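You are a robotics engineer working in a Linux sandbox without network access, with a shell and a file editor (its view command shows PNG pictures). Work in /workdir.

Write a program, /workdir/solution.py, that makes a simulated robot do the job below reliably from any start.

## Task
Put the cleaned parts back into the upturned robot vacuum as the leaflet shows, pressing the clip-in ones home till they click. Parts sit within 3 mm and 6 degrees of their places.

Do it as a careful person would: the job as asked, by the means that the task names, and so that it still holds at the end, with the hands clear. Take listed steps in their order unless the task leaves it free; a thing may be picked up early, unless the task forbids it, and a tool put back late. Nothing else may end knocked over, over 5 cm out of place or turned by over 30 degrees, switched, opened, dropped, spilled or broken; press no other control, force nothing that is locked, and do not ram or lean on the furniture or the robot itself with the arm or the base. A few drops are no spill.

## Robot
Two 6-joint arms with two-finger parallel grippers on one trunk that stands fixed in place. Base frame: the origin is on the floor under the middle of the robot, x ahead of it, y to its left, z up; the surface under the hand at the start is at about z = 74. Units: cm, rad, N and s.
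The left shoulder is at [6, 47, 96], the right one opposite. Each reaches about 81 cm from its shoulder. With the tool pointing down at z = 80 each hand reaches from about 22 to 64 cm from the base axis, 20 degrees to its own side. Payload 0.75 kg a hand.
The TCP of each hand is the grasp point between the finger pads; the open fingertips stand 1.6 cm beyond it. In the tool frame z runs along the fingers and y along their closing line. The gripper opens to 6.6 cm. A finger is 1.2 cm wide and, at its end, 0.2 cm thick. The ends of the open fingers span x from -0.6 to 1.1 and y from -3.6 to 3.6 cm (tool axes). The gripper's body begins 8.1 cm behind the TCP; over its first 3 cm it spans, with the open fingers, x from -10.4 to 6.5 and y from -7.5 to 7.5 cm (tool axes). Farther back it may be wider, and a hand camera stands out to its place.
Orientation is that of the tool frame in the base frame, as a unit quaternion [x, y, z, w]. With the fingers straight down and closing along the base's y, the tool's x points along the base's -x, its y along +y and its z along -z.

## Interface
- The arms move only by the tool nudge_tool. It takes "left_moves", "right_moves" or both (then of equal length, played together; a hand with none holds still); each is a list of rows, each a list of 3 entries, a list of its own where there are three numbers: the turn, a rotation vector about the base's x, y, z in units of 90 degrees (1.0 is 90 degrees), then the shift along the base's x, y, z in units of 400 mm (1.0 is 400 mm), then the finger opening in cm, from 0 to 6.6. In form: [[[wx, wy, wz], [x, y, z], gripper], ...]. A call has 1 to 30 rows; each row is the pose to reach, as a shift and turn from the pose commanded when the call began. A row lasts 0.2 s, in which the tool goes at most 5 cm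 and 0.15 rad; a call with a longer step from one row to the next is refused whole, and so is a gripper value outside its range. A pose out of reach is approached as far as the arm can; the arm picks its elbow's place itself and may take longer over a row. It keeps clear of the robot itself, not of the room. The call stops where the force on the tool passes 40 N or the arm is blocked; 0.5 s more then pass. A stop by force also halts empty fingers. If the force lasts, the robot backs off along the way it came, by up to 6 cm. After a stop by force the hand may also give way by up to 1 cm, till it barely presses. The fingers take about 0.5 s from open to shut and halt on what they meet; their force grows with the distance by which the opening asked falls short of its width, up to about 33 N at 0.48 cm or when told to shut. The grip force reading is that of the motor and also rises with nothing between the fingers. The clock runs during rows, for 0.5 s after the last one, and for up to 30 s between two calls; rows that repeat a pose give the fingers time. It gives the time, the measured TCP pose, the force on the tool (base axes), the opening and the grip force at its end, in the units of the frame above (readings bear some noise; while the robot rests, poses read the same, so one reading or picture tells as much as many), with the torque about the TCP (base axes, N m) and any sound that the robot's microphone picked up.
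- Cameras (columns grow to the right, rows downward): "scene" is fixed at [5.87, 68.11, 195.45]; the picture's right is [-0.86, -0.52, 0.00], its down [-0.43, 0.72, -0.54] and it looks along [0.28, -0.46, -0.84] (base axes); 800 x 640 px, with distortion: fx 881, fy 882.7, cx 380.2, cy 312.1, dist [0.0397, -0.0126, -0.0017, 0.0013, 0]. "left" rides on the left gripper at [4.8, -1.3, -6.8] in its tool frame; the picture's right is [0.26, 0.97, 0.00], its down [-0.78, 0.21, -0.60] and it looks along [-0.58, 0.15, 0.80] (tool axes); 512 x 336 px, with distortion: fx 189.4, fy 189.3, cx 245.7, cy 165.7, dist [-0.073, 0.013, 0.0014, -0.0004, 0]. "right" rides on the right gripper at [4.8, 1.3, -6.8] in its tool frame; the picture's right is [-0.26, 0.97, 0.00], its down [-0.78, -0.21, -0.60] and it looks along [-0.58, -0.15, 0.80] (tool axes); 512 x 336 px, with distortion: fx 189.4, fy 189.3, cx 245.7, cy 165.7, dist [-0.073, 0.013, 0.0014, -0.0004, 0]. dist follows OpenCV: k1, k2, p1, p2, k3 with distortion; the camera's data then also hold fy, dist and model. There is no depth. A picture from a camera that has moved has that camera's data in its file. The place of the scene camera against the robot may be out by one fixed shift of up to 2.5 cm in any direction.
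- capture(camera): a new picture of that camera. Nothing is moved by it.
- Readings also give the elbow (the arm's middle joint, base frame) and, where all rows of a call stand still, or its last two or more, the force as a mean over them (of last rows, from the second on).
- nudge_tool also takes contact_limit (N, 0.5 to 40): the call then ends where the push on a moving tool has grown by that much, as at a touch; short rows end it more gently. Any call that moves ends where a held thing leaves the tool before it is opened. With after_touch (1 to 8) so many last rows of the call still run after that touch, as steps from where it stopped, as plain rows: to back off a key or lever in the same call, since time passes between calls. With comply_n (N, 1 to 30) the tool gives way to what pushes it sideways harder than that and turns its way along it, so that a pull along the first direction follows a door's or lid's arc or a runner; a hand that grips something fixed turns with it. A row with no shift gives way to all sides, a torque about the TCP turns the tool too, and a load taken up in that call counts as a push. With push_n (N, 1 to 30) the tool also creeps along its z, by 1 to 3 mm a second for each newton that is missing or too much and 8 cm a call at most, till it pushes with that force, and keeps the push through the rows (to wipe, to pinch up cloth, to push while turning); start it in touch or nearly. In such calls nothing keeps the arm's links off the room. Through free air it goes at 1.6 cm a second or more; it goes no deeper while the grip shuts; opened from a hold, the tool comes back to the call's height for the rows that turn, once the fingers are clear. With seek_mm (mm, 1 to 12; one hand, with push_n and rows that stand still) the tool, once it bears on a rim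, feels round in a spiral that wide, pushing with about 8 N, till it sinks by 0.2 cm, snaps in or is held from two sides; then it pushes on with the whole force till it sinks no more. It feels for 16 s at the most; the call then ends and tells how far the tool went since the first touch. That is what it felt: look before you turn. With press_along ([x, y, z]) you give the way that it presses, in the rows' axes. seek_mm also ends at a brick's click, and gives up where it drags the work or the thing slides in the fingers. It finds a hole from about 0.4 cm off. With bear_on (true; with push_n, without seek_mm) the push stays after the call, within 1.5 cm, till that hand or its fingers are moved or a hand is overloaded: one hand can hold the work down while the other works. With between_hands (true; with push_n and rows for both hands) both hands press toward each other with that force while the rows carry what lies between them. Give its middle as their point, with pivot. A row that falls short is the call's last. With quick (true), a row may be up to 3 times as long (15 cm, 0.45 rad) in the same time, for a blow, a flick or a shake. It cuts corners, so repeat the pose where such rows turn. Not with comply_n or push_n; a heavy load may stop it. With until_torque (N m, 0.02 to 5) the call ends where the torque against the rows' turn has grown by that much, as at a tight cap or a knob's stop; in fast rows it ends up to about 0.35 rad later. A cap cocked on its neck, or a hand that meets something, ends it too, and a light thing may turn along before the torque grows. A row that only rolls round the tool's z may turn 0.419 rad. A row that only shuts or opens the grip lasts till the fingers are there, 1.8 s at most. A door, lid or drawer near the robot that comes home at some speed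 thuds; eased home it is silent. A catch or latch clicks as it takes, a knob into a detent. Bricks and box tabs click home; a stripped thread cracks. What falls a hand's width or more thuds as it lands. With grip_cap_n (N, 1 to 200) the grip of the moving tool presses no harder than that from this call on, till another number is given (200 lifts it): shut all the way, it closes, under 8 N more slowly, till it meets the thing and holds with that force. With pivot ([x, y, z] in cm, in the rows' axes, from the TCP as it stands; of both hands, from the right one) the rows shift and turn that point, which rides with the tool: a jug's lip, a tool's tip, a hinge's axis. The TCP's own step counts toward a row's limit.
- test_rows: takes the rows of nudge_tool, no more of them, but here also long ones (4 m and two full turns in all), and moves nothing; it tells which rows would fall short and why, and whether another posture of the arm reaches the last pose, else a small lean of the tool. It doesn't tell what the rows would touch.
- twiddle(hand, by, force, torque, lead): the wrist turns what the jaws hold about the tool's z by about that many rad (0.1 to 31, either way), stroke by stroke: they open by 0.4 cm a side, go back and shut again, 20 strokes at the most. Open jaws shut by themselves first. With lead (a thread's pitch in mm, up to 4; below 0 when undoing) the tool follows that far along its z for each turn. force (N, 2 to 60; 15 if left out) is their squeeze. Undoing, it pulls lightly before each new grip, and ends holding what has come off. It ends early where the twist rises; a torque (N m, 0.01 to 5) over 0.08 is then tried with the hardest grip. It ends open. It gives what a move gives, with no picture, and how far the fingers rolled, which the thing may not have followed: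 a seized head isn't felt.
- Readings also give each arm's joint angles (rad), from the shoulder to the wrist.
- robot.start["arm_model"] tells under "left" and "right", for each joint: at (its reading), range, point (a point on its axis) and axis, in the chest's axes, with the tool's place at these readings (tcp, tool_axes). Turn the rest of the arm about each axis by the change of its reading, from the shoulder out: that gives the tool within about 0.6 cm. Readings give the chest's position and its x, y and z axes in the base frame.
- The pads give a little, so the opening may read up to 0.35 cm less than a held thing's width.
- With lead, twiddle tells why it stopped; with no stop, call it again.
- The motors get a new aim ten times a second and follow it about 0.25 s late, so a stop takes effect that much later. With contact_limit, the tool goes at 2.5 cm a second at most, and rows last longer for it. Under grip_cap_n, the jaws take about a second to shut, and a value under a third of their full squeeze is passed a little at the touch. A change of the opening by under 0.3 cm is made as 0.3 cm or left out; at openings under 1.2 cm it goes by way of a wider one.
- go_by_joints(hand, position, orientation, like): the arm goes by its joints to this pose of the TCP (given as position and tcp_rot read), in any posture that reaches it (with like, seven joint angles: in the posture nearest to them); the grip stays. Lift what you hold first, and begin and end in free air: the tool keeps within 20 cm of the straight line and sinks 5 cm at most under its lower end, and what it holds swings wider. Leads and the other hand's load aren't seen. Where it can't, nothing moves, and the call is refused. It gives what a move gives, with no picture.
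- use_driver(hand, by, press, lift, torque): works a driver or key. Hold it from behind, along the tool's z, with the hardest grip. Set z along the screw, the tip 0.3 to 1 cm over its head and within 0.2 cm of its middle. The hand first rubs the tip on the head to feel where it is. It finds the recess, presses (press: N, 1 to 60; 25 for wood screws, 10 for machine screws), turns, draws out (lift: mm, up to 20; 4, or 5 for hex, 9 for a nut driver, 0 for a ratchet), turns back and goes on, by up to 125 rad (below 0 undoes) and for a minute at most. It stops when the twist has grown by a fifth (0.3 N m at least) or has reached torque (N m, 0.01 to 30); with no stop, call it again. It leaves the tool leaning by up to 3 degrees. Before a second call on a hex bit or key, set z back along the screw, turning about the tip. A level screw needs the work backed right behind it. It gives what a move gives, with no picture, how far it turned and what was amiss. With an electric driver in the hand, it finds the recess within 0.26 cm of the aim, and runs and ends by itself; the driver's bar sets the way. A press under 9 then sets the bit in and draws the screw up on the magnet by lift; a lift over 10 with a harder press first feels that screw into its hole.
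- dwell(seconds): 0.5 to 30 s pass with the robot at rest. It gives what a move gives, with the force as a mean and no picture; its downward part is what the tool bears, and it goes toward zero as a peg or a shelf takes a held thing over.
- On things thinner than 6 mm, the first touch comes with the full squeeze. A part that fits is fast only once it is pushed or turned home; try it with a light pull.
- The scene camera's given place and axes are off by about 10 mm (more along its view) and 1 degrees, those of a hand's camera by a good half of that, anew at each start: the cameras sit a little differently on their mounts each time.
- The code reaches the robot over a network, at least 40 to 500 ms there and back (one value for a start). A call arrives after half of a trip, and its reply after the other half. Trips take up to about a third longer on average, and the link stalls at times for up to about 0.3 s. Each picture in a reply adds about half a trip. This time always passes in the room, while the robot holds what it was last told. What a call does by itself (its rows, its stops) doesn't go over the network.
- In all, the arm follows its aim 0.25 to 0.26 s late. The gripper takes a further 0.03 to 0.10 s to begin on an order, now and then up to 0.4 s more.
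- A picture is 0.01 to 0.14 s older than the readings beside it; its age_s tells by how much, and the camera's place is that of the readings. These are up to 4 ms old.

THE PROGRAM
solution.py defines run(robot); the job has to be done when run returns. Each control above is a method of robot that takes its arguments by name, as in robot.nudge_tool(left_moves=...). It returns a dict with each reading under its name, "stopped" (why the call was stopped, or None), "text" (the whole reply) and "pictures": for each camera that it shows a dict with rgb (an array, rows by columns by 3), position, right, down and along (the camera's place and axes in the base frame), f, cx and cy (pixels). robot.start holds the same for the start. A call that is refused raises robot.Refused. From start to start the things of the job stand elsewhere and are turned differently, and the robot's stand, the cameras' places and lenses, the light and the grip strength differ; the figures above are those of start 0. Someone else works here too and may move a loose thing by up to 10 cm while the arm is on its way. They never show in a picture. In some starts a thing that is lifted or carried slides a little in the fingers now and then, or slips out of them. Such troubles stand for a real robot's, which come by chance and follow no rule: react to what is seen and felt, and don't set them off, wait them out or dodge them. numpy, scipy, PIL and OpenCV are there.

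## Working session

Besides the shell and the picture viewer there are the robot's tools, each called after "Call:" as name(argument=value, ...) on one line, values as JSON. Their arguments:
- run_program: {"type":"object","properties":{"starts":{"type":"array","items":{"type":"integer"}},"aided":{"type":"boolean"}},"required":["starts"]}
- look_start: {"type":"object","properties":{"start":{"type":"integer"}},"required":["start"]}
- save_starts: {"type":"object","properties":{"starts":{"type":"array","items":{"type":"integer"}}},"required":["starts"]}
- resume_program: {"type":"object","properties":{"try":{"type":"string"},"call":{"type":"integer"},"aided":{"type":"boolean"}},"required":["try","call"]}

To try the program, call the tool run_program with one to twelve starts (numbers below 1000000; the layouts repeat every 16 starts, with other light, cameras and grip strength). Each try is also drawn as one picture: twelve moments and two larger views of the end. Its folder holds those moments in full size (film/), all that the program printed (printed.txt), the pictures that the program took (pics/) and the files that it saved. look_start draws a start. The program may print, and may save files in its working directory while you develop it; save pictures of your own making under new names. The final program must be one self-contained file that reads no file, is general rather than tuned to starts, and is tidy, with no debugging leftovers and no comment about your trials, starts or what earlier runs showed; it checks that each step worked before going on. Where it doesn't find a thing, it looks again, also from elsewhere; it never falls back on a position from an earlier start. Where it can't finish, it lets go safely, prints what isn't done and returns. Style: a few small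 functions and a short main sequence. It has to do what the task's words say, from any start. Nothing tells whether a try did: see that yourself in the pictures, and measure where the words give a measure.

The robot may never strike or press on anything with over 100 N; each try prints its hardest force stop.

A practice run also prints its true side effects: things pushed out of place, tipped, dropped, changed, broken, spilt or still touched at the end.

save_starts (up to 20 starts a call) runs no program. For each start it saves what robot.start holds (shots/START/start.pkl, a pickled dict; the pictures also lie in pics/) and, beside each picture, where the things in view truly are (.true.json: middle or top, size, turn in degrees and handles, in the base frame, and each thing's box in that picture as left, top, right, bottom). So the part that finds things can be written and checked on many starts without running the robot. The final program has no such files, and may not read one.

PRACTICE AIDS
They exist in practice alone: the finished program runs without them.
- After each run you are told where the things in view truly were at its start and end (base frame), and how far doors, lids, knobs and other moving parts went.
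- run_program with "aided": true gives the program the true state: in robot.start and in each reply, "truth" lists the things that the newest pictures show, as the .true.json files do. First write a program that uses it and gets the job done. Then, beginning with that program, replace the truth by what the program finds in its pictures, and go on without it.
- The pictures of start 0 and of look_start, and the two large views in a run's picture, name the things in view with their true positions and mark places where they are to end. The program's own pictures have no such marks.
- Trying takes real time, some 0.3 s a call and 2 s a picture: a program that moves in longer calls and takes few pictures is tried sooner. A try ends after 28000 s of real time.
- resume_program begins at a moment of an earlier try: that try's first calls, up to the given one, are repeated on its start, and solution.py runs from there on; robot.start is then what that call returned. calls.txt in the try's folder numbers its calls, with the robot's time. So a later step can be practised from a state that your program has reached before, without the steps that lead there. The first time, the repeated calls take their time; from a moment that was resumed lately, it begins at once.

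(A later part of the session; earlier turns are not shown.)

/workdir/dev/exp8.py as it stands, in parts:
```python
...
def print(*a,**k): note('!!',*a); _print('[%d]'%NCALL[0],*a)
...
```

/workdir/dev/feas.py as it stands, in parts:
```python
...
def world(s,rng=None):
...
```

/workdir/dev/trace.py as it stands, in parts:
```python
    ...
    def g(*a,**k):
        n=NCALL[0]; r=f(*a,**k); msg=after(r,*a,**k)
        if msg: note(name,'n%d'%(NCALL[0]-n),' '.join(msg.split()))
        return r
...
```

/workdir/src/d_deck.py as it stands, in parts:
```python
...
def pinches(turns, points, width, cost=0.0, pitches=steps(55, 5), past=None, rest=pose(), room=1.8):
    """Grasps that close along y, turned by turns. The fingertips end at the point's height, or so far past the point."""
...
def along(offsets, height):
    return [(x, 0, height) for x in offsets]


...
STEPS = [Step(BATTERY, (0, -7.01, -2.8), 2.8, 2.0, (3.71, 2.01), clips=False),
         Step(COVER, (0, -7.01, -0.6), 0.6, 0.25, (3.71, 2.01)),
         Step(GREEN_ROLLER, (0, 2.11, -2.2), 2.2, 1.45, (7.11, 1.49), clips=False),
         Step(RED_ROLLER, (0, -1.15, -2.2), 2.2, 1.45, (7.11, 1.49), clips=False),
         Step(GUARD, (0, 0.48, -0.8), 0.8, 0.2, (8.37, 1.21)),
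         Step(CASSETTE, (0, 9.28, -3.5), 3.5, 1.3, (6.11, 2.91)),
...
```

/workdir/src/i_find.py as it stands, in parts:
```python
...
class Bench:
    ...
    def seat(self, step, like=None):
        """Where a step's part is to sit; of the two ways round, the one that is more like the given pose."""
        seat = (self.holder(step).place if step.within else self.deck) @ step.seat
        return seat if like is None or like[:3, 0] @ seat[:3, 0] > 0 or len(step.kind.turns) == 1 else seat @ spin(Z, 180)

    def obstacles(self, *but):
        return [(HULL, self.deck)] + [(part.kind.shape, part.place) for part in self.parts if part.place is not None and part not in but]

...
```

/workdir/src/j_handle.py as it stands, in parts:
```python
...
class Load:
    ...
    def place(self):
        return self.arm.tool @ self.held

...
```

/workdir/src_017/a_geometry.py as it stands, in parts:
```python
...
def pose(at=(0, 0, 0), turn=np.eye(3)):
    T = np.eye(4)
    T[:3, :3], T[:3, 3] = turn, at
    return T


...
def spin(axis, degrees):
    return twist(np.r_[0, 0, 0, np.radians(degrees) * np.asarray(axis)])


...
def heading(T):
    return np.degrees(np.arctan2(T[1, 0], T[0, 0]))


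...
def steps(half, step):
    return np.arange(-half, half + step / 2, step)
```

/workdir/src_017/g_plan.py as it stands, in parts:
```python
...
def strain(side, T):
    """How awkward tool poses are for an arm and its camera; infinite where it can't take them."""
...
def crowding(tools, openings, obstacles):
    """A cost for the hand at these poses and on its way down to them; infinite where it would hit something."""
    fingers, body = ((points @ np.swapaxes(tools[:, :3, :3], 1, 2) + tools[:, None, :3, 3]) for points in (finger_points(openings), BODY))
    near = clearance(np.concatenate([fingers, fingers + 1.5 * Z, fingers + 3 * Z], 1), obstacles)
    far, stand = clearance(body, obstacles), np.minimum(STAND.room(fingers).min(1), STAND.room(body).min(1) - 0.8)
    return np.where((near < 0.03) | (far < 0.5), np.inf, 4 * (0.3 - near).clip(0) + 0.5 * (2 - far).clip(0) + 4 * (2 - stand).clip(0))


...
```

```bash
cd /workdir; cat src/g_plan.py
```

```text
# ---------------------------------------------------------------- choosing grasps and routes

LIMITS = np.array([(-2.2, -1.6, 0.55, -1.7, 0.3, -2.9), (2.2, 1.18, 2.7, 1.7, 2.1, 2.9)])
EASY = np.array([(-1.8, -1.0, 1.0, -0.8, 0.7, -2.4), (1.8, 0.85, 2.4, 0.8, 1.8, 2.4)])
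STAND = Shape().block((-40, 17.7), both(70), (60, 82.4))
for shoulder in SHOULDER.values():
    STAND.drum(pose(shoulder), 9.5, (-20, 0), 0, ANY)
HULL = Shape().drum(pose(), RADIUS + 0.7, (-DECK_HEIGHT, 0.05), 0, ANY)
BODY = np.r_[lattice((-0.5, 3.3), np.linspace(-7.4, 7.4, 5), (-8, -11)), lattice((-8.3, -4.5), (-3.3, 0, 3.3), (-8.3, -11)),
             lattice((-10.4,), (-3, 0, 3), (-11, -14)), lattice((6.4,), (-3, 0, 3), (-7.5, -9)), lattice((4.8,), (-3, 0, 3), (-6.2,)),
             lattice((-4, 4), (-4, 4), (-15, -20))]


def finger_points(openings):
    cuts = [(TIP, -0.2, 0.85, 0.2), (0.9, -0.45, 1.0, 0.5), (0.1, -0.7, 1.15, 0.85), (-0.9, -1.05, 1.35, 1.3),
            (-2.4, -1.6, 1.8, 2.0), (-4, -2.2, 2.9, 2.3), (-6.5, -2.9, 2.9, 2.3)]
    shut = np.array([(x, k * (y + 1e-6), z) for z, x0, x1, thick in cuts for x in (x0, x1) for y in (0, thick) for k in (-1, 1)])
    return shut + np.multiply.outer(openings, np.sign(shut) * Y / 2)


def strain(side, T):
    """How awkward tool poses are for an arm and its camera; infinite where it can't take them."""
    q = inverse(side, T)
    over = np.maximum((q - EASY[1]) / (LIMITS[1] - EASY[1]), (q - EASY[0]) / (LIMITS[0] - EASY[0])).clip(0)
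    tilt = np.degrees(np.arccos(np.clip(-T[..., 2, 2], -1, 1)))
    sight = np.degrees(np.arcsin(np.clip(T[..., 2, :3] @ unit(np.array([4.5, 0, -8.4])), -1, 1)))
    cost = 3 * (over ** 2).sum(-1) + (tilt / 40) ** 2 + (np.maximum(52 - sight, 0) / 25) ** 2
    lowest = T[..., 2, 3] + (T[..., 2, :3] @ BODY.T).min(-1)
    return np.where((over.max(-1) < 1) & (tilt < 58) & (lowest > TABLE + 0.5), cost, np.inf)


def clearance(points, obstacles):
    """For each set of points, the least room to the table, the robot's stand and the obstacles (shape, place)."""
    room = np.minimum(points[..., 2] - TABLE, STAND.room(points))
    for shape, place in obstacles:
        local = apply(inv(place), points)
        near = np.linalg.norm(local, axis=-1) < shape.extent() + 3
        room[near] = np.minimum(room[near], shape.room(local[near]))
    return room.min(-1)


def crowding(tools, openings, obstacles):
    """A cost for the hand at these poses and on its way down to them; infinite where it would hit something."""
    fingers, body = ((points @ np.swapaxes(tools[:, :3, :3], 1, 2) + tools[:, None, :3, 3]) for points in (finger_points(openings), BODY))
    near = clearance(np.concatenate([fingers, fingers + 1.5 * Z, fingers + 3 * Z], 1), obstacles)
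    far, stand = clearance(body, obstacles), np.minimum(STAND.room(fingers).min(1), STAND.room(body).min(1) - 0.8)
    return np.where((near < 0.03) | (far < 0.5), np.inf, 4 * (0.3 - near).clip(0) + 0.5 * (2 - far).clip(0) + 4 * (2 - stand).clip(0))


def reach_costs(kind, places):
    """For each place of the part (rows), the cost of holding it there with each arm and grasp (columns)."""
    grasps, costs = np.array([grasp.tool for grasp in kind.grasps]), []
    for some in np.array_split(places, 1 + len(places) // 30):
        tools = some[:, None] @ grasps
        above = tools + (pose(5 * Z) - pose())
        costs.append(np.hstack([strain(side, tools) + np.where(np.isfinite(strain(side, above)), 0, np.inf) for side in SHOULDER]))
    return np.vstack(costs)


def plan_route(kind, start, goals, spots, obstacles, shunned=()):
    """The cheapest way to one of the goals, if need be with stops at spots: a list of (side, grasp, place to put it)."""
    holds = [(side, grasp) for side in SHOULDER for grasp in kind.grasps]
    places = [start, *goals, *spots]
    cost = reach_costs(kind, places) + [grasp.cost / 2 for _, grasp in holds]
    cost[0] += [3 * sum(side == s and apart(grasp.tool, g.tool)[1] < 20 for s, g in shunned) for side, grasp in holds]
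    cost[1:1 + len(goals)] += [25 * grasp.rough for _, grasp in holds]
    checked = set()
    for _ in range(150):
        route = cheapest_route(cost, len(goals), 3 if spots else 1)
        fresh = {place for leg in route for place in leg[::2]} - checked
        if not fresh:
            return [(*holds[hold], places[to]) for _, hold, to in route]
        for place in fresh:
            usable = np.flatnonzero(np.isfinite(cost[place]))
            grasps = [holds[hold][1] for hold in usable]
            openings = [grasp.release if 0 < place <= len(goals) else grasp.opening for grasp in grasps]
            tools = places[place] @ np.array([grasp.tool for grasp in grasps])
            cost[place, usable] += crowding(tools, openings, obstacles + [(kind.shape, places[place])])
        checked |= fresh
    return []


def cheapest_route(cost, goals, legs):
    """Legs (from, hold, to) from place 0 to one of the next so many places."""
    left, choices, route, at = np.r_[np.inf, np.zeros(goals), np.full(len(cost) - goals - 1, np.inf)], [], [], 0
    for _ in range(legs):
        onward = cost + left[:, None]
        total = cost + onward.min(0) + 5
        choices.append((total.min(1) < left, total.argmin(1), onward.argmin(0)))
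        left = np.minimum(left, total.min(1))
    for better, hold, to in choices[::-1]:
        if better[at]:
            route.append((at, hold[at], to[hold[at]]))
            at = route[-1][2]
    return route
```

```bash
cd /workdir; cat src/k_main.py src/j_handle.py
```

```text
# ---------------------------------------------------------------- the job

def resting_spots(bench, part):
    """Places where a part can be put down to be taken another way or by the other hand; none out by the leaflet."""
    kind, room = part.kind, np.hypot(*part.kind.size[:2]) / 2 + 1
    spots = lattice(np.arange(20, bench.deck[0, 3] + 13, 3.9), steps(78, 3.9), [TABLE])
    spots = spots[(bench.inset(spots) > room - 2) & (STAND.room(spots + 7 * Z) > room) & (bench.room(spots + 0.9 * Z, part) > room + 0.5)]
    places = [pose(spot) @ spin(Z, turn) @ rest for spot in spots[::1 + len(spots) // 70] for turn in range(0, 360, 30) for rest in kind.rests]
    if kind is WHEEL:
        places += [bench.deck @ pose((x, -6.4, 0)) @ spin(Z, turn) for x in (-8.3, 8.3) for turn in (90, 270)]
    return places


def goals_of(bench, step, seat=None):
    return [raised((bench.seat(step) if seat is None else seat) @ spin(Z, turn), step.release) for turn in step.kind.turns]


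def choose_route(bench, step, part, shunned):
    """The hand and grasp for the next move, where it takes the part, and its turn if that is into the bay."""
    goals = goals_of(bench, step)
    route = plan_route(step.kind, part.place, goals, resting_spots(bench, part), bench.obstacles(part), shunned)
    if route:
        side, grasp, place = route[0]
        return side, grasp, place, next((turn for turn, goal in zip(step.kind.turns, goals) if goal is place), None)


def choose_drag(bench, step, part):
    """The shift over the table that best brings a part within reach and clear of its neighbours."""
    shifts = np.array([far * spin(Z, turn)[:3, 0] for far in (4, 7, 10, 13) for turn in range(0, 360, 20)])
    body = apply(part.place, lattice(*[np.linspace(-0.5, 0.5, 5)] * 2, (0, 1)) * part.kind.size) * [1, 1, 0] + (TABLE + 0.9) * Z
    room = bench.room(body + shifts[:, None, None] * np.linspace(0, 1, 6)[:, None, None], part).min(-1)
    cost = reach_costs(part.kind, [pose(shift) @ part.place for shift in shifts])
    cost = (cost + reach_costs(part.kind, goals_of(bench, step)).min(0).clip(max=8)).min(1)
    cost += 0.15 * np.linalg.norm(shifts, axis=1) + (3 - room[:, -1]).clip(0) + 20 * (min(room[0, 0], 0.8) - room.min(1)).clip(0)
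    cost += (8 - STAND.room(part.top + shifts + 4 * Z)).clip(0)
    cost[bench.inset(part.top + shifts) < 1] = np.inf
    if not np.isfinite(cost.min()):
        raise Trouble(f"no way was found to bring the {part.kind.name} to its place")
    return shifts[cost.argmin()]


def far_off(bench):
    """Whether the cassette's bay lies at the very end of the arms' reach."""
    seat = next(bench.seat(step) for step in STEPS if step.kind is CASSETTE)
    return max(reach_costs(step.kind, goals_of(bench, step, seat @ step.seat)).min() for step in STEPS if step.within) > 1.7


def look_at_bay(bench, step, part):
    """A close picture of a part's bay, and its seat there."""
    side = next(arm.side for arm in bench.arms.values() if not arm.parked)
    picture, = photograph(bench, side, [apply(bench.seat(step), step.rim * Z)], 17) or [bench.use(side).look()]
    find_deck_again(bench, picture, step)
    return picture, bench.seat(step, part.place)


def turn_on_stub(bench, step, part):
    """By how many degrees a brush has turned on its round stub."""
    picture, seat = look_at_bay(bench, step, part)
    fit = picture.search(step.kind.shape, raised(seat, 0.1), lying(seat, 0.3), 0.3, steps(40, 5), bench.hiders(picture, part))
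    part.place = fit.place if fit.quality > 0.6 * step.kind.usual else seat
    return abs(heading(inv(seat) @ part.place))


def lies_in_bay(bench, step, part):
    """Look how a part lies that was let go at its bay: level in it, on its rim or with one side down."""
    kind, (picture, seat) = step.kind, look_at_bay(bench, step, part)
    starts = [seat, raised(seat, step.rim / 2), raised(seat, step.rim), part.place]
    for way, share in [(way, share) for way in (X, -X, Y, -Y) for share in (0.5, 1)]:
        half = np.abs(way) @ kind.corners[-1]
        tilt = min(np.degrees(np.arctan(share * step.rim / half / 2)), 25)
        starts.append(seat @ pose(0.4 * way + (step.rim - half * np.sin(np.radians(tilt))) * Z) @ spin(np.cross(way, Z), tilt))
    hiders = [(step.walls, seat, 0.0)] + bench.hiders(picture, part)
    fits = [picture.fit(kind.shape, start, loose(0.25, 2.5), hiders, (8, 5, 3, 2)) for start in starts]
    fits.append(picture.search(kind.shape, raised(seat, step.rim), loose(0.25, 2.5), 3, steps(24, 6), hiders))
    for fit in fits:
        fit.quality *= not lidless(kind, fit.place, picture)
    fit = max(fits, key=lambda fit: fit.quality * min(1, fit.amount / 25) + 0.06 * (fit is fits[0]) - 0.06 * (fit is fits[-1]))
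    part.place = fit.place
    if fit.quality < 0.5 * kind.usual:
        part.lose()
        return False
    return (apply(inv(seat) @ fit.place, kind.corners) - kind.corners)[:, 2].max() < 0.6


def free_hands(bench, step):
    """Put back what is still held after trouble. What has slipped out over its bay may lie in it."""
    load = bench.load
    if load and load.arm.least_width is not None:
        put_down(bench, load.origin)
    elif load:
        part, bench.load = load.part, None
        part.place, part.at_bay = load.place, np.linalg.norm((load.place - bench.seat(step))[:2, 3]) < max(2, 0.3 * part.kind.size[0])
        if not part.at_bay:
            part.lose()


def take_up(bench, step, part, shunned):
    """Get the part into a hand. Gives the move that it was taken for, or None if it is to be looked at again."""
    for _ in range(3):
        move = choose_route(bench, step, part, shunned)
        if move is None:
            return drag(bench, part, choose_drag(bench, step, part)) if part.on_table else rub(bench, step, part)
        shunned.append(move[:2])
        if pick(bench, move[0], part, move[1]):
            return move
        shunned.pop()
        if part.place is None:
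            return None


def bring(bench, step, part, shunned):
    """Move the part once: into its bay, or to where it can be taken better."""
    locate(bench, part)
    move = take_up(bench, step, part, shunned)
    if move is not None and move[3] is None:
        put_down(bench, move[2])
        shunned.pop()
    elif move is not None:
        insert(bench, step, move[3])
        part.at_bay = True


def send_home(bench, step, part, troubles):
    part.at_bay = False
    if step.kind is BRUSH and troubles < 5 and turn_on_stub(bench, step, part) > 4.5:
        raise Trouble("the side brush has turned on its stub")
    for _ in range(2):
        if press(bench, step, part):
            return
        if not lies_in_bay(bench, step, part):
            raise Trouble(f"the {part.kind.name} lies askew")
    print(f"the {part.kind.name} lies in its place, but was not felt to go home")


def do_step(bench, step):
    part = next(part for part in bench.parts if part.kind is step.kind and not part.seated)
    shunned, troubles = [], 0
    for arm in bench.arms.values():
        arm.clicked = False
    if step.kind is CASSETTE and far_off(bench):
        pull_vacuum(bench, step)
    for _ in range(26):
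        try:
            free_hands(bench, step)
            if part.at_bay:
                send_home(bench, step, part, troubles)
                part.seated = True
                return
            bring(bench, step, part, shunned)
        except Trouble as trouble:
            print(trouble)
            troubles += 1
            if troubles > 7:
                break
    raise Trouble(f"the {step.kind.name} could not be brought to its place")


def leave(bench, step):
    """Put down what a hand still holds, and take both hands away."""
    for action in (lambda: free_hands(bench, step), lambda: bench.load and let_go(bench), *(arm.park for arm in bench.arms.values())):
        try:
            action()
        except Trouble as trouble:
            print(trouble)


def run(robot):
    bench, left = Bench([Arm(robot, side) for side in SHOULDER]), list(STEPS)
    try:
        bench.deck = bench.home = calibrate(bench.arms.values())
        survey(bench)
        bench.mark_bounds()
        while left:
            do_step(bench, left[0])
            left.pop(0)
    except Trouble as trouble:
        print(f"Stopped: {trouble}. Not done: {', '.join(step.kind.name for step in left)}.")
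    leave(bench, (left or STEPS)[0])


# ---------------------------------------------------------------- handling a part

PADS = pose((0.3, 0, 1.2))      # where the fingers pinch, in the tool's frame


class Load:
    """A part in a hand: its pose in the tool's frame."""

    def __init__(self, arm, part, grasp):
        self.arm, self.part, self.grasp, self.origin = arm, part, grasp, part.place
        off = untwist(inv(arm.tool) @ part.place @ grasp.tool)
        self.held = twist(off * [1, 0, 1, 1, 1, 1]) @ inv(grasp.tool)
        self.shape = part.kind.shape
        if part.kind is FOAM:
            self.shape = slab(*np.where(np.abs(self.held[1, :2]) > 0.7, arm.width + 0.05, FOAM.size[:2]) / 2, FOAM.size[2], 0.08, DARK)
        self.quality, arm.least_width = 0.0, 0.5 * grasp.width - 0.07
        part.lose()

    @property
    def place(self):
        return self.arm.tool @ self.held

    @property
    def points(self):
        return apply(self.held, lattice(*[(-0.5, 0.5)] * 2, (0, 1)) * self.part.kind.size)

    @property
    def tipped(self):
        return apart(self.held @ self.grasp.tool, pose())[1] > 11

    def tool_for(self, place):
        return place @ inv(self.held)

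    def fit(self, picture, hiders, shift, turn, slip=pose()):
        held = slip @ inv(PADS) @ self.held
        return picture.fit(self.shape, self.arm.tool @ PADS @ held, hinged(shift, turn, held), hiders, (6, 4, 3, 2))

    def check(self, picture, hiders=(), margin=0.05):
        """Refit the part in the hand. It is taken as slid or tipped between the pads only if that fits much better, and about as well."""
        usual, first, down = self.part.kind.usual, not self.quality, -self.arm.tool[2, :3] * [1, 0, 1]
        best = still = self.fit(picture, hiders, *(((0.1, 0.03, 0.12), (0.6, 1.2, 0.6)) if first else (0.015, 0.15)))

        def merit(fit):
            return fit.quality if fit is still else fit.quality - margin * usual - max(self.quality - fit.quality, 0)

        for tip in (0, -9, 9, -18, 18):
            slips = [pose(shift) @ spin(Y, tip) for shift in (0 * down, 0.55 * down, tip / 40 * X, -tip / 40 * X)[:4 if tip else 2]]
            best = max([best, *(self.fit(picture, hiders, (0.25, 0.005, 0.25), (0.05, 5, 0.05), slip) for slip in slips)], key=merit)
            if best.quality > 0.8 * usual:
                break
        if best.quality > 0.45 * usual and (first or best is not still):
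            self.held, self.quality = inv(self.arm.tool) @ best.place, self.quality or min(best.quality, 0.9 * usual)
        return best


def find_again(bench, picture, part):
    """Refit a part in a close picture. False if it isn't about where it was."""
    kind, hiders = part.kind, bench.casing + bench.hiders(picture, part)
    on_deck = np.abs(apply(inv(bench.deck) @ part.place, kind.corners[::2])[:, 2]).max() < 0.3
    info = lying(part.place) if part.on_table else loose((0.3, 0.3, 0.06), (0.3, 0.3, 3), part.place) if on_deck else loose(0.3, 3)
    turns = range(-90, 90, 10) if kind is CASTER and part.place[2, 2] > 0.99 else (-5, 0, 5)
    fit = picture.search(kind.shape, part.place, info, 0.9, turns, hiders, 6)
    if fit.quality > 0.55 * kind.usual:
        part.place = fit.place
    return fit.quality > 0.55 * kind.usual


def find_deck_again(bench, picture, step):
    """Refit the vacuum, which may slide on the table, and the cassette if the step is about that."""
    held = [(bench.load.shape, bench.load.place, 0.1)] if bench.load else []
    hiders = held + [(shape, T, 0.25 * (shape is not WHEEL.shape)) for shape, T, _ in bench.hiders(picture)]
    level = pose((*bench.deck[:2, 3], TABLE + DECK_HEIGHT)) @ spin(Z, heading(bench.deck))
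    fit = picture.fit(DECK, level, loose((0.2, 0.2, 0.1), (0.3, 0.3, 0.5)), hiders, (8, 5, 3, 2))
    for span, poor, gain in ((3, 0.6, 0.08), (6, 0.45, 0.25)):
        other = picture.search(DECK, level, lying(level), span, steps(3 * span, 3), hiders) if fit.quality < poor else fit
        fit = other if other.quality > fit.quality + gain else fit
    if fit.quality > 0.45 and fit.amount > 30:
        for part in bench.parts:
            if part.seated:
                part.place = fit.place @ inv(bench.deck) @ part.place
        bench.deck = fit.place
    if step.within:
        holder = bench.holder(step)
        info = loose((0.05, 0.05, 0.05), (0.2, 0.2, 0.4))
        holder.place = picture.fit(holder.kind.shape, holder.place, info, bench.casing + bench.hiders(picture, holder) + held, (4, 3, 2)).place
    return fit


def pick(bench, side, part, grasp):
    """Take a part into the hand. False if it no longer lies as the grasp was planned for."""
    arm, planned = bench.use(side), part.place
    arm.opening = WIDE
    arm.travel(raised(planned @ grasp.tool, 3.5 + part.kind.size[2] / 2))
    if not find_again(bench, arm.look(), part):
        part.lose()
        return False
    if apart(planned, part.place)[0] > 1.2 or apart(planned, part.place)[1] > 8:
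        return False
    goal, arm.opening = part.place @ grasp.tool, grasp.opening
    tips = finger_points(grasp.opening)[:8]
    over = apply(part.place, part.kind.corners)[:, 2].max() - apply(goal, tips)[:, 2].min()
    arm.approach(raised(goal, np.clip(over, 0, 2.5) + 0.3), tips, 0.22)
    if arm.lower(goal) > (0.65 if part.kind is CASSETTE else 0.3):
        raise Trouble(f"the fingers met something above the {part.kind.name}")
    arm.grip(0, 7, grip_cap_n=12 if part.kind is FOAM else 200)
    bench.load = Load(arm, part, grasp)
    arm.slide(raised(arm.tool, 3))
    picture = arm.look()
    bench.load.check(picture, bench.hiders(picture))
    return True


def let_go(bench):
    """Open the fingers and lift them off. The part stays where it is."""
    load, arm, bench.load = bench.load, bench.load.arm, None
    load.part.place, arm.least_width = load.place, None
    arm.grip(load.grasp.release, 4)
    arm.slide(raised(arm.tool, 2), 1.0)
    arm.opening = WIDE
    arm.slide(raised(arm.tool, 2.5))


def put_down(bench, place):
    """Set the part down. If it has tipped in the fingers, it is set on its edge and left to settle."""
    load, arm = bench.load, bench.load.arm

    def tool_at(height):
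        level = load.tool_for(place)
        tool = place @ load.grasp.tool if load.tipped else level
        return raised(tool, height + apply(level, load.points)[:, 2].min() - apply(tool, load.points)[:, 2].min())

    arm.travel(tool_at(3), load.points)
    load.check(arm.look())
    arm.approach(tool_at(0.5), load.points, 0.3)
    if arm.lower(tool_at(-0.2), load.held[:3, 3]) > 1.2 and place is not load.origin:
        raise Trouble(f"something is in the way of the {load.part.kind.name}")
    let_go(bench)
    load.part.place = place


def insert(bench, step, turn):
    """Lower the part into its bay and let go. If it lands on the rim, lift it, look and aim anew."""
    load, arm, underside = bench.load, bench.load.arm, step.kind.corners[::2]

    def tool_at(height, aside=np.zeros(3)):
        return load.tool_for(pose(height * Z + aside) @ bench.seat(step) @ spin(Z, turn))

    def look(margin):
        picture = arm.look()
        load.check(picture, [(step.walls, bench.seat(step), 0.0)] + bench.hiders(picture), margin)
        find_deck_again(bench, picture, step)

    arm.travel(tool_at(step.rim + 2.5), load.points)
    for attempt in range(4):
        look(0.05)
        if load.tipped:
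            raise Trouble(f"the {step.kind.name} has tipped in the fingers")
        aside = 0.03 * attempt * RANDOM.normal(size=3) * [1, 1, 0]
        arm.approach(tool_at(step.rim + 0.3, aside), apply(load.held, underside), 0.075)
        tips = apply(inv(load.held), finger_points(arm.width)[:8])[:, 2].min()
        release = max(step.release, min(step.rim + 0.1 - tips, step.rim - 0.25))
        arm.lower(tool_at(release, aside), load.held[:3, 3])
        look(0.17)
        if apply(inv(bench.seat(step)) @ load.place, underside)[:, 2].max() < max((release + step.rim) / 2 + 0.04, step.rim - 0.6):
            return let_go(bench)
        arm.slide(raised(arm.tool, 2.7), 1.0)
    raise Trouble(f"the {step.kind.name} does not go into its place")


def touch_pose(bench, point, part=None):
    """The arm and the pose with which shut fingers best press down on a point."""
    choices, obstacles = [], bench.obstacles(part)[int(HULL.room(apply(inv(bench.deck), point)) < 0):]
    tip = lattice((-0.16, 0.82), (-0.19, 0.19), [TIP])
    for side in SHOULDER:
        way = point - SHOULDER[side]
        for pitch, turn in [(pitch, turn) for pitch in np.arange(0, 56, 3) for turn in (0, 90, -90)]:
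            T = spin(Z, np.degrees(np.arctan2(way[1], way[0]))) @ spin(Y, -pitch) @ DOWN @ spin(Z, turn)
            corners = apply(T, tip)
            T = pose(point - corners[corners[:, 2] < corners[:, 2].min() + 0.1].mean(0)) @ T
            cost = strain(side, T) + (pitch / 25) ** 2 + 0.5 * bench.arms[side].parked
            if part and part.kind is CASSETTE:      # across its thin dividing wall
                cost -= 8 * abs(T[:3, 0] @ part.place[:3, 0])
            choices.append((cost + crowding(raised(T, 0.3)[None], [0], obstacles)[0], side, T))
    cost, side, T = min(choices, key=lambda choice: choice[0])
    if not np.isfinite(cost):
        raise Trouble("no fingertip reaches the place to press")
    return side, T


def touch(bench, point, part, clear, depth=0.8):
    """Bring shut fingers down on a point from so high. Gives the arm, the fingertip and how high it found the point."""
    side, goal = touch_pose(bench, point, part)
    arm, tip = bench.use(side), apply(inv(goal), point)
    arm.opening = 0
    arm.travel(raised(goal, clear))
    arm.approach(raised(goal, 0.6), [tip], 0.12)
    return arm, tip, arm.lower(raised(goal, -depth), tip) - depth


def press(bench, step, part):
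    """Feel how high a part lies at its bay, and press it home. Tells whether it is there."""
    part.place, force = bench.seat(step, part.place), 0
    arm, tip, height = touch(bench, part.top, part, step.rim + 2)
    most = (34 if step.clips else 14 * (height > 0.3)) * (-0.6 < height < max(0.5, step.rim - 0.8))
    while not bench.clicked and force < 1.6 * most and np.linalg.norm(arm.force) < most:
        force = force + 3.5 if arm.lean(-3.5 * Z) else np.inf
    height = min(height, (apply(arm.tool, tip) - part.top)[2])
    if 0 < force < np.inf:
        arm.lean(force * Z)
    arm.slide(raised(arm.tool, 2.5 + max(0, step.rim - part.kind.size[2])), 1.0)
    if height < -0.6 and not force:
        part.lose()
        raise Trouble(f"the {part.kind.name} is not in its bay")
    return bench.clicked if step.clips else height < 0.35


def stroke(arm, shifts):
    """Move a fingertip that bears lightly on a part through these shifts, and lift it off."""
    arm.send([pose(shift) @ forward(arm.side, arm.aim) for shift in shifts], push_n=5, press_along=[0, 0, -1])
    arm.slide(raised(arm.tool, 5), 1.0)


def drag(bench, part, by):
    """Draw a part over the table with a fingertip on its top, as far as the wrist allows."""
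    arm, _, _ = touch(bench, part.top, part, 3)
    by = by * next((share for share in (1, 0.8, 0.6, 0.4) if np.isfinite(strain(arm.side, pose(share * by) @ arm.tool))), 0.3)
    stroke(arm, np.linspace(0 * by, by, 2 + 2 * int(np.linalg.norm(by))))
    part.place = pose(by) @ part.place
    part.lose()


def rub(bench, step, part):
    """Work a part that can't be gripped toward its bay and round about there, so that it drops in."""
    way = (bench.seat(step) - part.place)[:3, 3] * [1, 1, 0]
    by = unit(way) * min(np.linalg.norm(way), 3)
    arm, _, _ = touch(bench, part.top, part, 3)
    stroke(arm, [by * min(1, k / 6) + min(k / 8, 1.1, (19 - k) / 2) * spin(Z, 45 * k)[:3, 0] for k in range(20)])
    part.place, part.at_bay = pose(by) @ part.place, np.linalg.norm(way) < 3
    if not part.at_bay:
        part.lose()


def pull_vacuum(bench, step):
    """Hook a fingertip into the right wheel's bay, and draw the vacuum a little way toward that arm."""
    arm, tip, _ = touch(bench, apply(bench.deck, (11.2, -1.5, -1.5)), None, 4, 0)
    way = unit((SHOULDER[arm.side] - apply(arm.tool, tip)) * [1, 1, 0])
    find_deck_again(bench, arm.look(), step)
    before = (bench.home, bench.deck)
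    for _ in range(14):
        if any(apart(place, bench.deck)[0] > 2.8 or apart(place, bench.deck)[1] > 15 for place in before):
            break
        arm.shift(0.8 * way, 2)
        find_deck_again(bench, arm.look(), step)
    arm.shift(-1.5 * way, 2)
    arm.slide(raised(arm.tool, 4.5), 1.0)
```

```bash
cd /workdir; cat src/i_find.py; cat dev/layouts.py
```

```text
# ---------------------------------------------------------------- finding the parts

CELL = 0.3


class Part:
    """A part and where it lies; None while that is not known."""

    def __init__(self, kind):
        self.kind, self.place, self.last_seen = kind, None, None
        self.at_bay = self.seated = False

    def lose(self):
        self.last_seen, self.place = self.place[:3, 3], None

    @property
    def on_table(self):
        return self.place is not None and self.place[2, 3] < TABLE + 2.5

    @property
    def top(self):
        """A point in the middle of the side that is up."""
        size = self.kind.size
        return apply(self.place, size * Z) if self.place[2, 2] > 0.7 else apply(self.place, size * Z / 3) + size[0] / 2 * Z


class Bench:
    """What is known of the table: the vacuum, the parts, and the lines round all that lay on it at first."""

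    def __init__(self, arms):
        self.arms, self.deck, self.home = {arm.side: arm for arm in arms}, None, None
        self.parts, self.load, self.bounds, self.surveys = [Part(step.kind) for step in STEPS], None, None, 0

    def use(self, side):
        """Hand over to this arm, with the other one out of its way."""
        for arm in self.arms.values():
            if arm.side != side:
                arm.park()
        return self.arms[side]

    def holder(self, step):
        return next((part for part in self.parts if part.kind is step.within), None)

    def seat(self, step, like=None):
        """Where a step's part is to sit; of the two ways round, the one that is more like the given pose."""
        seat = (self.holder(step).place if step.within else self.deck) @ step.seat
        return seat if like is None or like[:3, 0] @ seat[:3, 0] > 0 or len(step.kind.turns) == 1 else seat @ spin(Z, 180)

    def obstacles(self, *but):
        return [(HULL, self.deck)] + [(part.kind.shape, part.place) for part in self.parts if part.place is not None and part not in but]

    def room(self, points, *but):
        return np.min([shape.room(apply(inv(place), points)) for shape, place in self.obstacles(*but)], axis=0)

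    def hiders(self, picture, *but):
        return [(shape, T, 0.0) for shape, T in self.obstacles(*but)[1:] if np.linalg.norm(T[:3, 3] - picture.place[:3, 3]) < 50]

    def mark_bounds(self):
        shapes = [(CASING, self.deck), *self.obstacles()[1:]]
        self.bounds = ConvexHull(np.vstack([apply(place, shape.rows[:, :3])[:, :2] for shape, place in shapes])).equations

    def inset(self, points):
        """How far the table surely reaches all round these points."""
        return -(points[..., :2] @ self.bounds[:, :2].T + self.bounds[:, 2]).max(-1)

    def ground(self, point):
        """The height of the table or the deck under a point."""
        return TABLE + DECK_HEIGHT * (np.linalg.norm(point[:2] - self.deck[:2, 3]) < RADIUS + 0.8)

    @property
    def clicked(self):
        """Whether a click has been heard during the present step."""
        return any(arm.clicked for arm in self.arms.values())

    @property
    def casing(self):
        return [(CASING, self.deck, 0.0)]


def resting(place, shift=1.0, turn=8.0):
    """The information matrix for a loose part: level on the table, but maybe propped up on the vacuum."""
    return lying(place, shift, turn) if place[2, 3] < TABLE + 2.5 else loose((shift, shift, 0.4), (5, 5, turn), place)


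def top_view(pictures, points, hiders):
    """For each picture, which of these points it shows from above, their colours, and how much they count."""
    for picture in pictures:
        steep = unit(picture.place[:3, 3] - points)[:, 2]
        near = np.flatnonzero(steep > 0.6)
        seen, px = picture.shows(points[near], hiders)
        x, y = np.round(px[seen]).astype(int).T
        yield near[seen], picture.rgb[y, x], np.float32(steep[near[seen]] ** 6)


def tone_map(views, tone, grid):
    like, total = np.zeros((2, grid.size // 3))
    for cells, rgb, weight in views:
        like[cells] += likeness(rgb, TONES[tone], 1.3)[0] * weight
        total[cells] += weight
    return np.float32(like / (total + 1e-6)).reshape(grid.shape[:2])


def footprint(size, turn):
    """A template that asks for a rectangle's tone within it and against that tone around it."""
    line = steps(np.ceil((np.hypot(*size) / 2 + 1.5) / CELL) * CELL, CELL)
    out = (np.abs(apply(spin(Z, -turn), lattice(line, line, [0]))[:, :2]) - np.array(size) / 2).max(1).reshape(len(line), -1)
    inner, ring = out < 0, (out > 0.5) & (out < 1.4)
    return np.float32(inner / inner.sum() - ring / ring.sum())


def candidates(kind, rest, tones, grid, count):
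    """Places where the map of the kind's tone looks most like its footprint."""
    size = np.abs(rest[:2, :3]) @ kind.size if kind.blob is None else kind.blob
    turns = np.arange(0, 180, 12)
    scores = np.array([cv2.filter2D(tones, -1, footprint(size, turn), borderType=cv2.BORDER_REPLICATE) for turn in turns])
    best = scores.max(0)
    for _ in range(count):
        at = np.unravel_index(best.argmax(), best.shape)
        if best[at] < 0.08:
            return
        yield pose(grid[at]) @ spin(Z, turns[scores[:, at[0], at[1]].argmax()]) @ rest
        best[np.linalg.norm(grid - grid[at], axis=-1) < max(size) / 2 + 1] = 0


def good_views(kind, place, pictures, hiders):
    """The pictures that show most of a part, the best first."""
    points = apply(place, lattice(*[np.linspace(-0.5, 0.5, 3)] * 2, (0.5, 1)) * kind.size)
    shares = [picture.shows(points, hiders)[0].mean() for picture in pictures]
    worth = [share ** 2 * unit(p.place[:3, 3] - place[:3, 3])[2] / np.linalg.norm(p.place[:3, 3] - place[:3, 3])
             for p, share in zip(pictures, shares)]
    return [pictures[k] for k in np.argsort(worth)[::-1] if shares[k] > 0.6 and worth[k] > 0.4 * max(worth)][:3]


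def shades(picture, place, points):
    """How bright these points of a part look; not a number where the picture doesn't show them."""
    seen, px = picture.shows(apply(place, points))
    return np.where(seen, picture.sample(px[None])[0].mean(1), np.nan)


def floor_label(place, pictures):
    """How little blue the floor looks in the cassette's half for the filters, which bears a white label."""
    points, blue = apply(place, lattice(steps(2, 0.5) + 2.93, steps(1.5, 0.5), [0.3])), [0.5]
    for picture in pictures:
        seen, px = picture.shows(points, [(CASSETTE.shape, place, 0.0)])
        blue += list(likeness(picture.sample(px[None])[0], TONES[STEEL], 1.3)[0][seen])
    return -np.mean(blue)


def lettering(place, pictures):
    """How much ink the battery's label has in the half where its long word should stand."""
    points = lattice(np.arange(-1.8, -0.25, 0.1), (-0.55, -0.1, 0, 0.1, 0.55), [2.03])
    columns = np.vstack([shades(picture, place, points).reshape(-1, 5) for picture in pictures])
    ink = 1 - columns[:, 1:4].mean(1) / columns[:, ::4].mean(1)
    return np.mean([0.2, *ink[np.isfinite(ink)]])


def vanes(place, pictures):
    """How sharply a roller's vanes show along the V that they should form."""
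    x, turn = np.meshgrid(steps(5.5, 0.25), steps(44, 4))
    turn = np.radians(turn + 3.2 * (np.abs(x) - 2.8))
    points = np.stack([x, 1.25 * np.sin(turn), 1.4 + 1.25 * np.cos(turn)], -1).reshape(-1, 3)
    jumps = [np.diff(np.log(0.02 + shades(picture, place, points)).reshape(x.shape), axis=0) for picture in pictures]
    return np.nan_to_num(np.vstack(jumps)).clip(-0.15, 0.15).mean(1).var()


WAY_ROUND = {CASSETTE: floor_label, BATTERY: lettering, GREEN_ROLLER: vanes, RED_ROLLER: vanes}


def examine(kind, place, pictures, hiders, span=0.6, turns=(0,)):
    """Fit a part in the picture that shows it best, and judge that fit by the others too. None if none shows it."""
    views = good_views(kind, place, pictures, hiders)
    if not views:
        return None
    fit = views[0].search(kind.shape, place, resting(place), span, turns, hiders)
    fits = [fit] + [picture.fit(kind.shape, fit.place, lying(fit.place, 0.25, 2), hiders, (4, 3, 2)) for picture in views[1:]]
    fit.quality = sum(f.quality * f.amount for f in fits) / (sum(f.amount for f in fits) + 1e-6) / kind.usual
    if kind in WAY_ROUND:
        fit.place = max(fit.place, fit.place @ spin(Z, 180), key=lambda place: WAY_ROUND[kind](place, views))
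    return fit


def overlap(kind, place, other):
    points = apply(inv(other.place) @ place, lattice(*[(-0.3, 0, 0.3)] * 2, [0.5]) * kind.size)
    return np.any(np.all(np.abs(points - other.kind.size * Z / 2) < other.kind.size / 2 + [0, 0, 1], axis=1))


def lidless(kind, place, picture):
    """Whether a fit of the lid is in truth the open cassette, which has the same outline but no plain top."""
    top = shades(picture, place, lattice(*[steps(0.35, 0.1)] * 2, [1]) * kind.size)
    return kind is LID and np.isfinite(top).any() and np.nanstd(top) > 0.22 * np.nanmean(top)


def stands_out(bench, kind, place, picture):
    """Whether a fit on the deck rests there and covers some of the plain deck, so that it isn't just a dark bay."""
    points = apply(place, lattice(*[np.linspace(-0.4, 0.4, 5)] * 2, (0.2, 0.8)) * kind.size)
    eye, local = (apply(inv(bench.deck), p) for p in (picture.place[:3, 3], points))
    behind = eye + (local - eye) * eye[2] / (eye[2] - local[:, 2:])
    plain = np.all([(np.abs(behind[:, :2] - np.mean(bay, 1)) > np.ptp(bay, axis=1) / 2 + 0.3).any(1) for bay in BAYS], axis=0)
    seen, px = picture.shows(points[plain])
    covered = likeness(picture.sample(px[None])[0], TONES[DARK], 1.3)[0][seen] if seen.any() else np.zeros(1)
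    if kind.tone != DARK:
        return not lidless(kind, place, picture)
    return local[:, 2].min() < 2.2 and plain.mean() > 0.3 and covered.mean() > 0.6


def sightings(bench, kinds, pictures, ground):
    """Fits for parts of these kinds that lie on the table, or on the deck if that is the ground."""
    eyes, views = np.array([picture.place[:2, 3] for picture in pictures]), {}
    xs, ys = (np.arange(low - 24, high + 30, CELL) for low, high in zip(eyes.min(0), eyes.max(0)))
    grid = lattice(xs, ys, [ground]).reshape(len(xs), len(ys), 3)
    for kind, rest in [(kind, rest) for kind in kinds for rest in kind.rests]:
        height = round(np.abs(rest[2, :3]) @ kind.size - 0.3)
        if height not in views:
            views[height] = list(top_view(pictures, grid.reshape(-1, 3) + height * Z, bench.casing))
        for place in candidates(kind, rest, tone_map(views[height], kind.tone, grid), grid, 8 if kind.tone == DARK else 4):
            span, turns = (1.2, kind.doubt(rest)) if ground == TABLE else (3.5, range(0, 180 if rest[2, 2] > 0.5 else 360, 7))
            fit = examine(kind, place, pictures, bench.casing, span, turns)
            if fit is not None and fit.quality > 0.65 and bench.ground(fit.place[:3, 3]) == ground:
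                if ground == TABLE or stands_out(bench, kind, fit.place, good_views(kind, place, pictures, bench.casing)[0]):
                    yield fit, kind


def take_stock(bench, pictures):
    """Bring the loose parts' places up to date, and look for those whose place isn't known."""
    for part in bench.parts:
        if part.on_table:
            fit = examine(part.kind, part.place, pictures, bench.casing + bench.hiders(pictures[0], part))
            if fit is not None and fit.quality > 0.55:
                part.place = fit.place
            elif fit is not None:
                part.lose()
    missing = [part for part in bench.parts if part.place is None]
    fallen = {part.kind for part in missing if part.last_seen is not None and part.last_seen[2] > TABLE + 3}
    found = [*sightings(bench, {part.kind for part in missing}, pictures, TABLE), *sightings(bench, fallen, pictures, TABLE + DECK_HEIGHT)]
    for fit, kind in sorted(found, key=lambda pair: -pair[0].quality):
        wanted = [part for part in missing if part.kind is kind and part.place is None]
        if wanted and not any(overlap(kind, fit.place, other) for other in bench.parts if other.place is not None):
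            wanted[0].place = fit.place
    return found


def photograph(bench, side, targets, distance):
    """Pictures of these points, from above."""
    arm, pictures = bench.use(side), []
    arm.opening = WIDE
    for target in targets:
        choices = [arm.facing(target, distance + more, 0, pitch) for more in (0, 7) for pitch in (5, 15, 25, 35, 45, -10, -25)]
        choices = [T for T in choices if strain(side, T) < 6 and STAND.room(apply(T, np.r_[BODY, finger_points(WIDE)])).min() > 2]
        if choices:
            arm.travel(choices[0])
            pictures.append(arm.look())
    return pictures


def survey(bench):
    """Look over the whole table on both sides of the vacuum; each later time from closer by and from other places."""
    pictures, again = [], bench.surveys > 0
    middle = bench.deck[:3, 3] - DECK_HEIGHT * Z + again * 3 * NOISE[bench.surveys] * [1, 1, 0]
    around = [(x, y) for k, y in enumerate((52, 36, 21)) for x in (-15, 2, 19)[::1 - 2 * (k % 2)]] + [(-19, 5)]
    for side in SHOULDER:
        pictures += photograph(bench, side, [middle + (x, -MIRROR[side] * y, 0) for x, y in around], 25 if again else 30)
    bench.surveys += 1
    take_stock(bench, pictures)


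def nearer_side(point):
    return "left" if point[1] > 0 else "right"


def look_around(bench, point, offsets, distance):
    pictures = photograph(bench, nearer_side(point), np.array(offsets) + (*point[:2], bench.ground(point)), distance)
    if pictures:
        take_stock(bench, pictures)


def locate(bench, part):
    """Look where a part lies now. What has gone from its place is sought close by, and this part then all over the table."""
    if part.on_table:
        look_around(bench, part.place[:3, 3], [(0, 0, 0)], 22)
    for other in bench.parts:
        for offsets in ([(0, 0, 0)], [(6, 8, 0), (6, -8, 0), (-7, 0, 0)]):
            if other.place is None and other.last_seen is not None:
                look_around(bench, other.last_seen, offsets, 26)
        if other is not part:
            other.last_seen = None
    if part.place is None:
        survey(bench)
    if part.place is None:
        raise Trouble(f"the {part.kind.name} was not found")
from lib import *
import json
def truth(s):
    out={}
    for f in sorted(glob.glob(f'/workdir/shots/{s}/pics/*.true.json'))[::-1]:
        for t in json.load(open(f))['things']: out.setdefault((t['name'],*t['centre']),t)
    T=list(out.values())
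    if not any(t['name']=='leaflet' for t in T): T.append(dict(name='leaflet',centre=[T[0]['centre'][0]+30,T[0]['centre'][1]+29,87.3],yaw=-999,size=[42,19.3,26.5],tilt=0))
    return T
if __name__=='__main__':
  for s in range(16):
    T=truth(s); v=T[0]; l=[t for t in T if t['name']=='leaflet'][0]
    near=max((t['centre'][0]+max(t['size'][:2])/2*abs(np.cos(np.radians(t['yaw']+(90 if 'wheel' in t['name'] else 0)))) for t in T if t['centre'][1]>v['centre'][1]+5 and t is not l))
    print(s,len(T),v['centre'],v['yaw'],'leaflet',l['centre'][:2],l['yaw'],np.subtract(l['centre'],v['centre'])[:2],'farthest part x %.1f, gap to foot %.1f'%(near,l['centre'][0]-9.65-near))
```

```bash
cd /workdir/dev; cat > /tmp/l8.py <<'E'
from feas import *
b=world(8)
for p in b.parts:
    print(p.kind.name, p.place[:3,3].round(1), round(heading(p.place)))
for step in STEPS[:2]:
    part=next(p for p in b.parts if p.kind is step.kind); part.place,part.seated=b.seat(step),True
for p in b.parts:
    if 'roller' in p.kind.name and 'guard' not in p.kind.name:
        print(p.kind.name,p.place[:3,3].round(1))
        obs=b.obstacles(p)+[(p.kind.shape,p.place)]
        for lean in (0,10,15,20,25,30,35,-10,-15,-20,-25,-30,-35):
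            leaning = pose(1.4 * Z) @ spin(X, lean) @ pose(-1.4 * Z)
            for past in (0.4,0.2):
                G=pinches([0], along((0, -3.4, 3.4,-5,5), 1.4), 2.6, 1, steps(50, 10), past=past, rest=leaning)
                tools=p.place@np.array([g.tool for g in G])
                s=strain('right',tools); a=strain('right',tools+(pose(5*Z)-pose()))
                c=crowding(tools,[g.opening for g in G],obs)
                ok=np.isfinite(s+a)
                print(lean,past,'reach',np.isfinite(s).sum(),'above',ok.sum(),'free',np.isfinite(c).sum(),'both',np.isfinite(s+a+c).sum(),(s+c+0*a)[np.isfinite(s+a+c)].min(initial=99).round(1))
E
PYTHONPATH=.:$PYTHONPATH python3 /tmp/l8.py 2>&1 | grep -v Warn
```

```text
  print(lean,past,'reach',np.isfinite(s).sum(),'above',ok.sum(),'free',np.isfinite(c).sum(),'both',np.isfinite(s+a+c).sum(),(s+c+0*a)[np.isfinite(s+a+c)].min(initial=99).round(1))
battery pack [31.3 15.5 74. ] 50
battery cover [38.1 43.3 74. ] 84
green roller [ 31.9 -26.3  74. ] 5
red roller [ 67.1 -25.9  74. ] 94
roller guard [ 28.9 -39.3  74. ] 170
dust cassette [ 52.  -34.3  74. ] -94
foam filter [ 43.7 -27.1  74. ] -96
pleated filter [ 35.3 -56.3  74. ] -97
cassette lid [ 51.  -46.7  74. ] -171
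swivel caster [34.5 28.3 74. ] -134
wheel unit [26.9 42.3 75.6] -101
wheel unit [43.1 21.  75.6] -91
side brush [52.6 26.2 74. ] 63
side brush [52.6 37.4 74. ] -107
green roller [ 31.9 -26.3  74. ]
0 0.4 reach 77 above 77 free 21 both 16 0.1
0 0.2 reach 79 above 79 free 25 both 20 0.1
10 0.4 reach 94 above 94 free 12 both 12 0.1
10 0.2 reach 94 above 94 free 12 both 12 0.1
15 0.4 reach 97 above 97 free 7 both 7 0.8
15 0.2 reach 97 above 97 free 8 both 8 0.8
20 0.4 reach 98 above 98 free 0 both 0 99.0
20 0.2 reach 98 above 98 free 3 both 3 1.8
25 0.4 reach 100 above 100 free 0 both 0 99.0
25 0.2 reach 100 above 100 free 0 both 0 99.0
30 0.4 reach 100 above 100 free 0 both 0 99.0
30 0.2 reach 100 above 100 free 0 both 0 99.0
35 0.4 reach 90 above 90 free 0 both 0 99.0
35 0.2 reach 90 above 90 free 0 both 0 99.0
-10 0.4 reach 27 above 27 free 49 both 14 0.2
-10 0.2 reach 28 above 28 free 49 both 15 0.2
-15 0.4 reach 26 above 26 free 64 both 21 0.2
-15 0.2 reach 26 above 26 free 64 both 21 0.2
-20 0.4 reach 34 above 26 free 45 both 16 1.0
-20 0.2 reach 34 above 27 free 70 both 24 0.3
-25 0.4 reach 48 above 38 free 0 both 0 99.0
-25 0.2 reach 48 above 38 free 45 both 28 1.0
-30 0.4 reach 57 above 52 free 0 both 0 99.0
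-30 0.2 reach 58 above 53 free 0 both 0 99.0
-35 0.4 reach 54 above 54 free 0 both 0 99.0
-35 0.2 reach 54 above 54 free 0 both 0 99.0
red roller [ 67.1 -25.9  74. ]
0 0.4 reach 0 above 0 free 106 both 0 99.0
0 0.2 reach 0 above 0 free 106 both 0 99.0
10 0.4 reach 4 above 4 free 96 both 4 5.3
10 0.2 reach 4 above 4 free 96 both 4 5.1
15 0.4 reach 31 above 31 free 96 both 31 2.0
15 0.2 reach 35 above 35 free 96 both 35 1.9
20 0.4 reach 57 above 57 free 50 both 37 1.4
20 0.2 reach 57 above 57 free 96 both 57 0.9
25 0.4 reach 62 above 62 free 0 both 0 99.0
25 0.2 reach 64 above 64 free 50 both 42 1.1
30 0.4 reach 73 above 73 free 0 both 0 99.0
30 0.2 reach 73 above 73 free 0 both 0 99.0
35 0.4 reach 72 above 72 free 0 both 0 99.0
35 0.2 reach 72 above 72 free 0 both 0 99.0
-10 0.4 reach 0 above 0 free 96 both 0 99.0
-10 0.2 reach 0 above 0 free 96 both 0 99.0
-15 0.4 reach 0 above 0 free 96 both 0 99.0
-15 0.2 reach 0 above 0 free 96 both 0 99.0
-20 0.4 reach 0 above 0 free 50 both 0 99.0
-20 0.2 reach 0 above 0 free 96 both 0 99.0
-25 0.4 reach 0 above 0 free 0 both 0 99.0
-25 0.2 reach 0 above 0 free 50 both 0 99.0
-30 0.4 reach 0 above 0 free 0 both 0 99.0
-30 0.2 reach 0 above 0 free 0 both 0 99.0
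-35 0.4 reach 0 above 0 free 0 both 0 99.0
-35 0.2 reach 0 above 0 free 0 both 0 99.0
```

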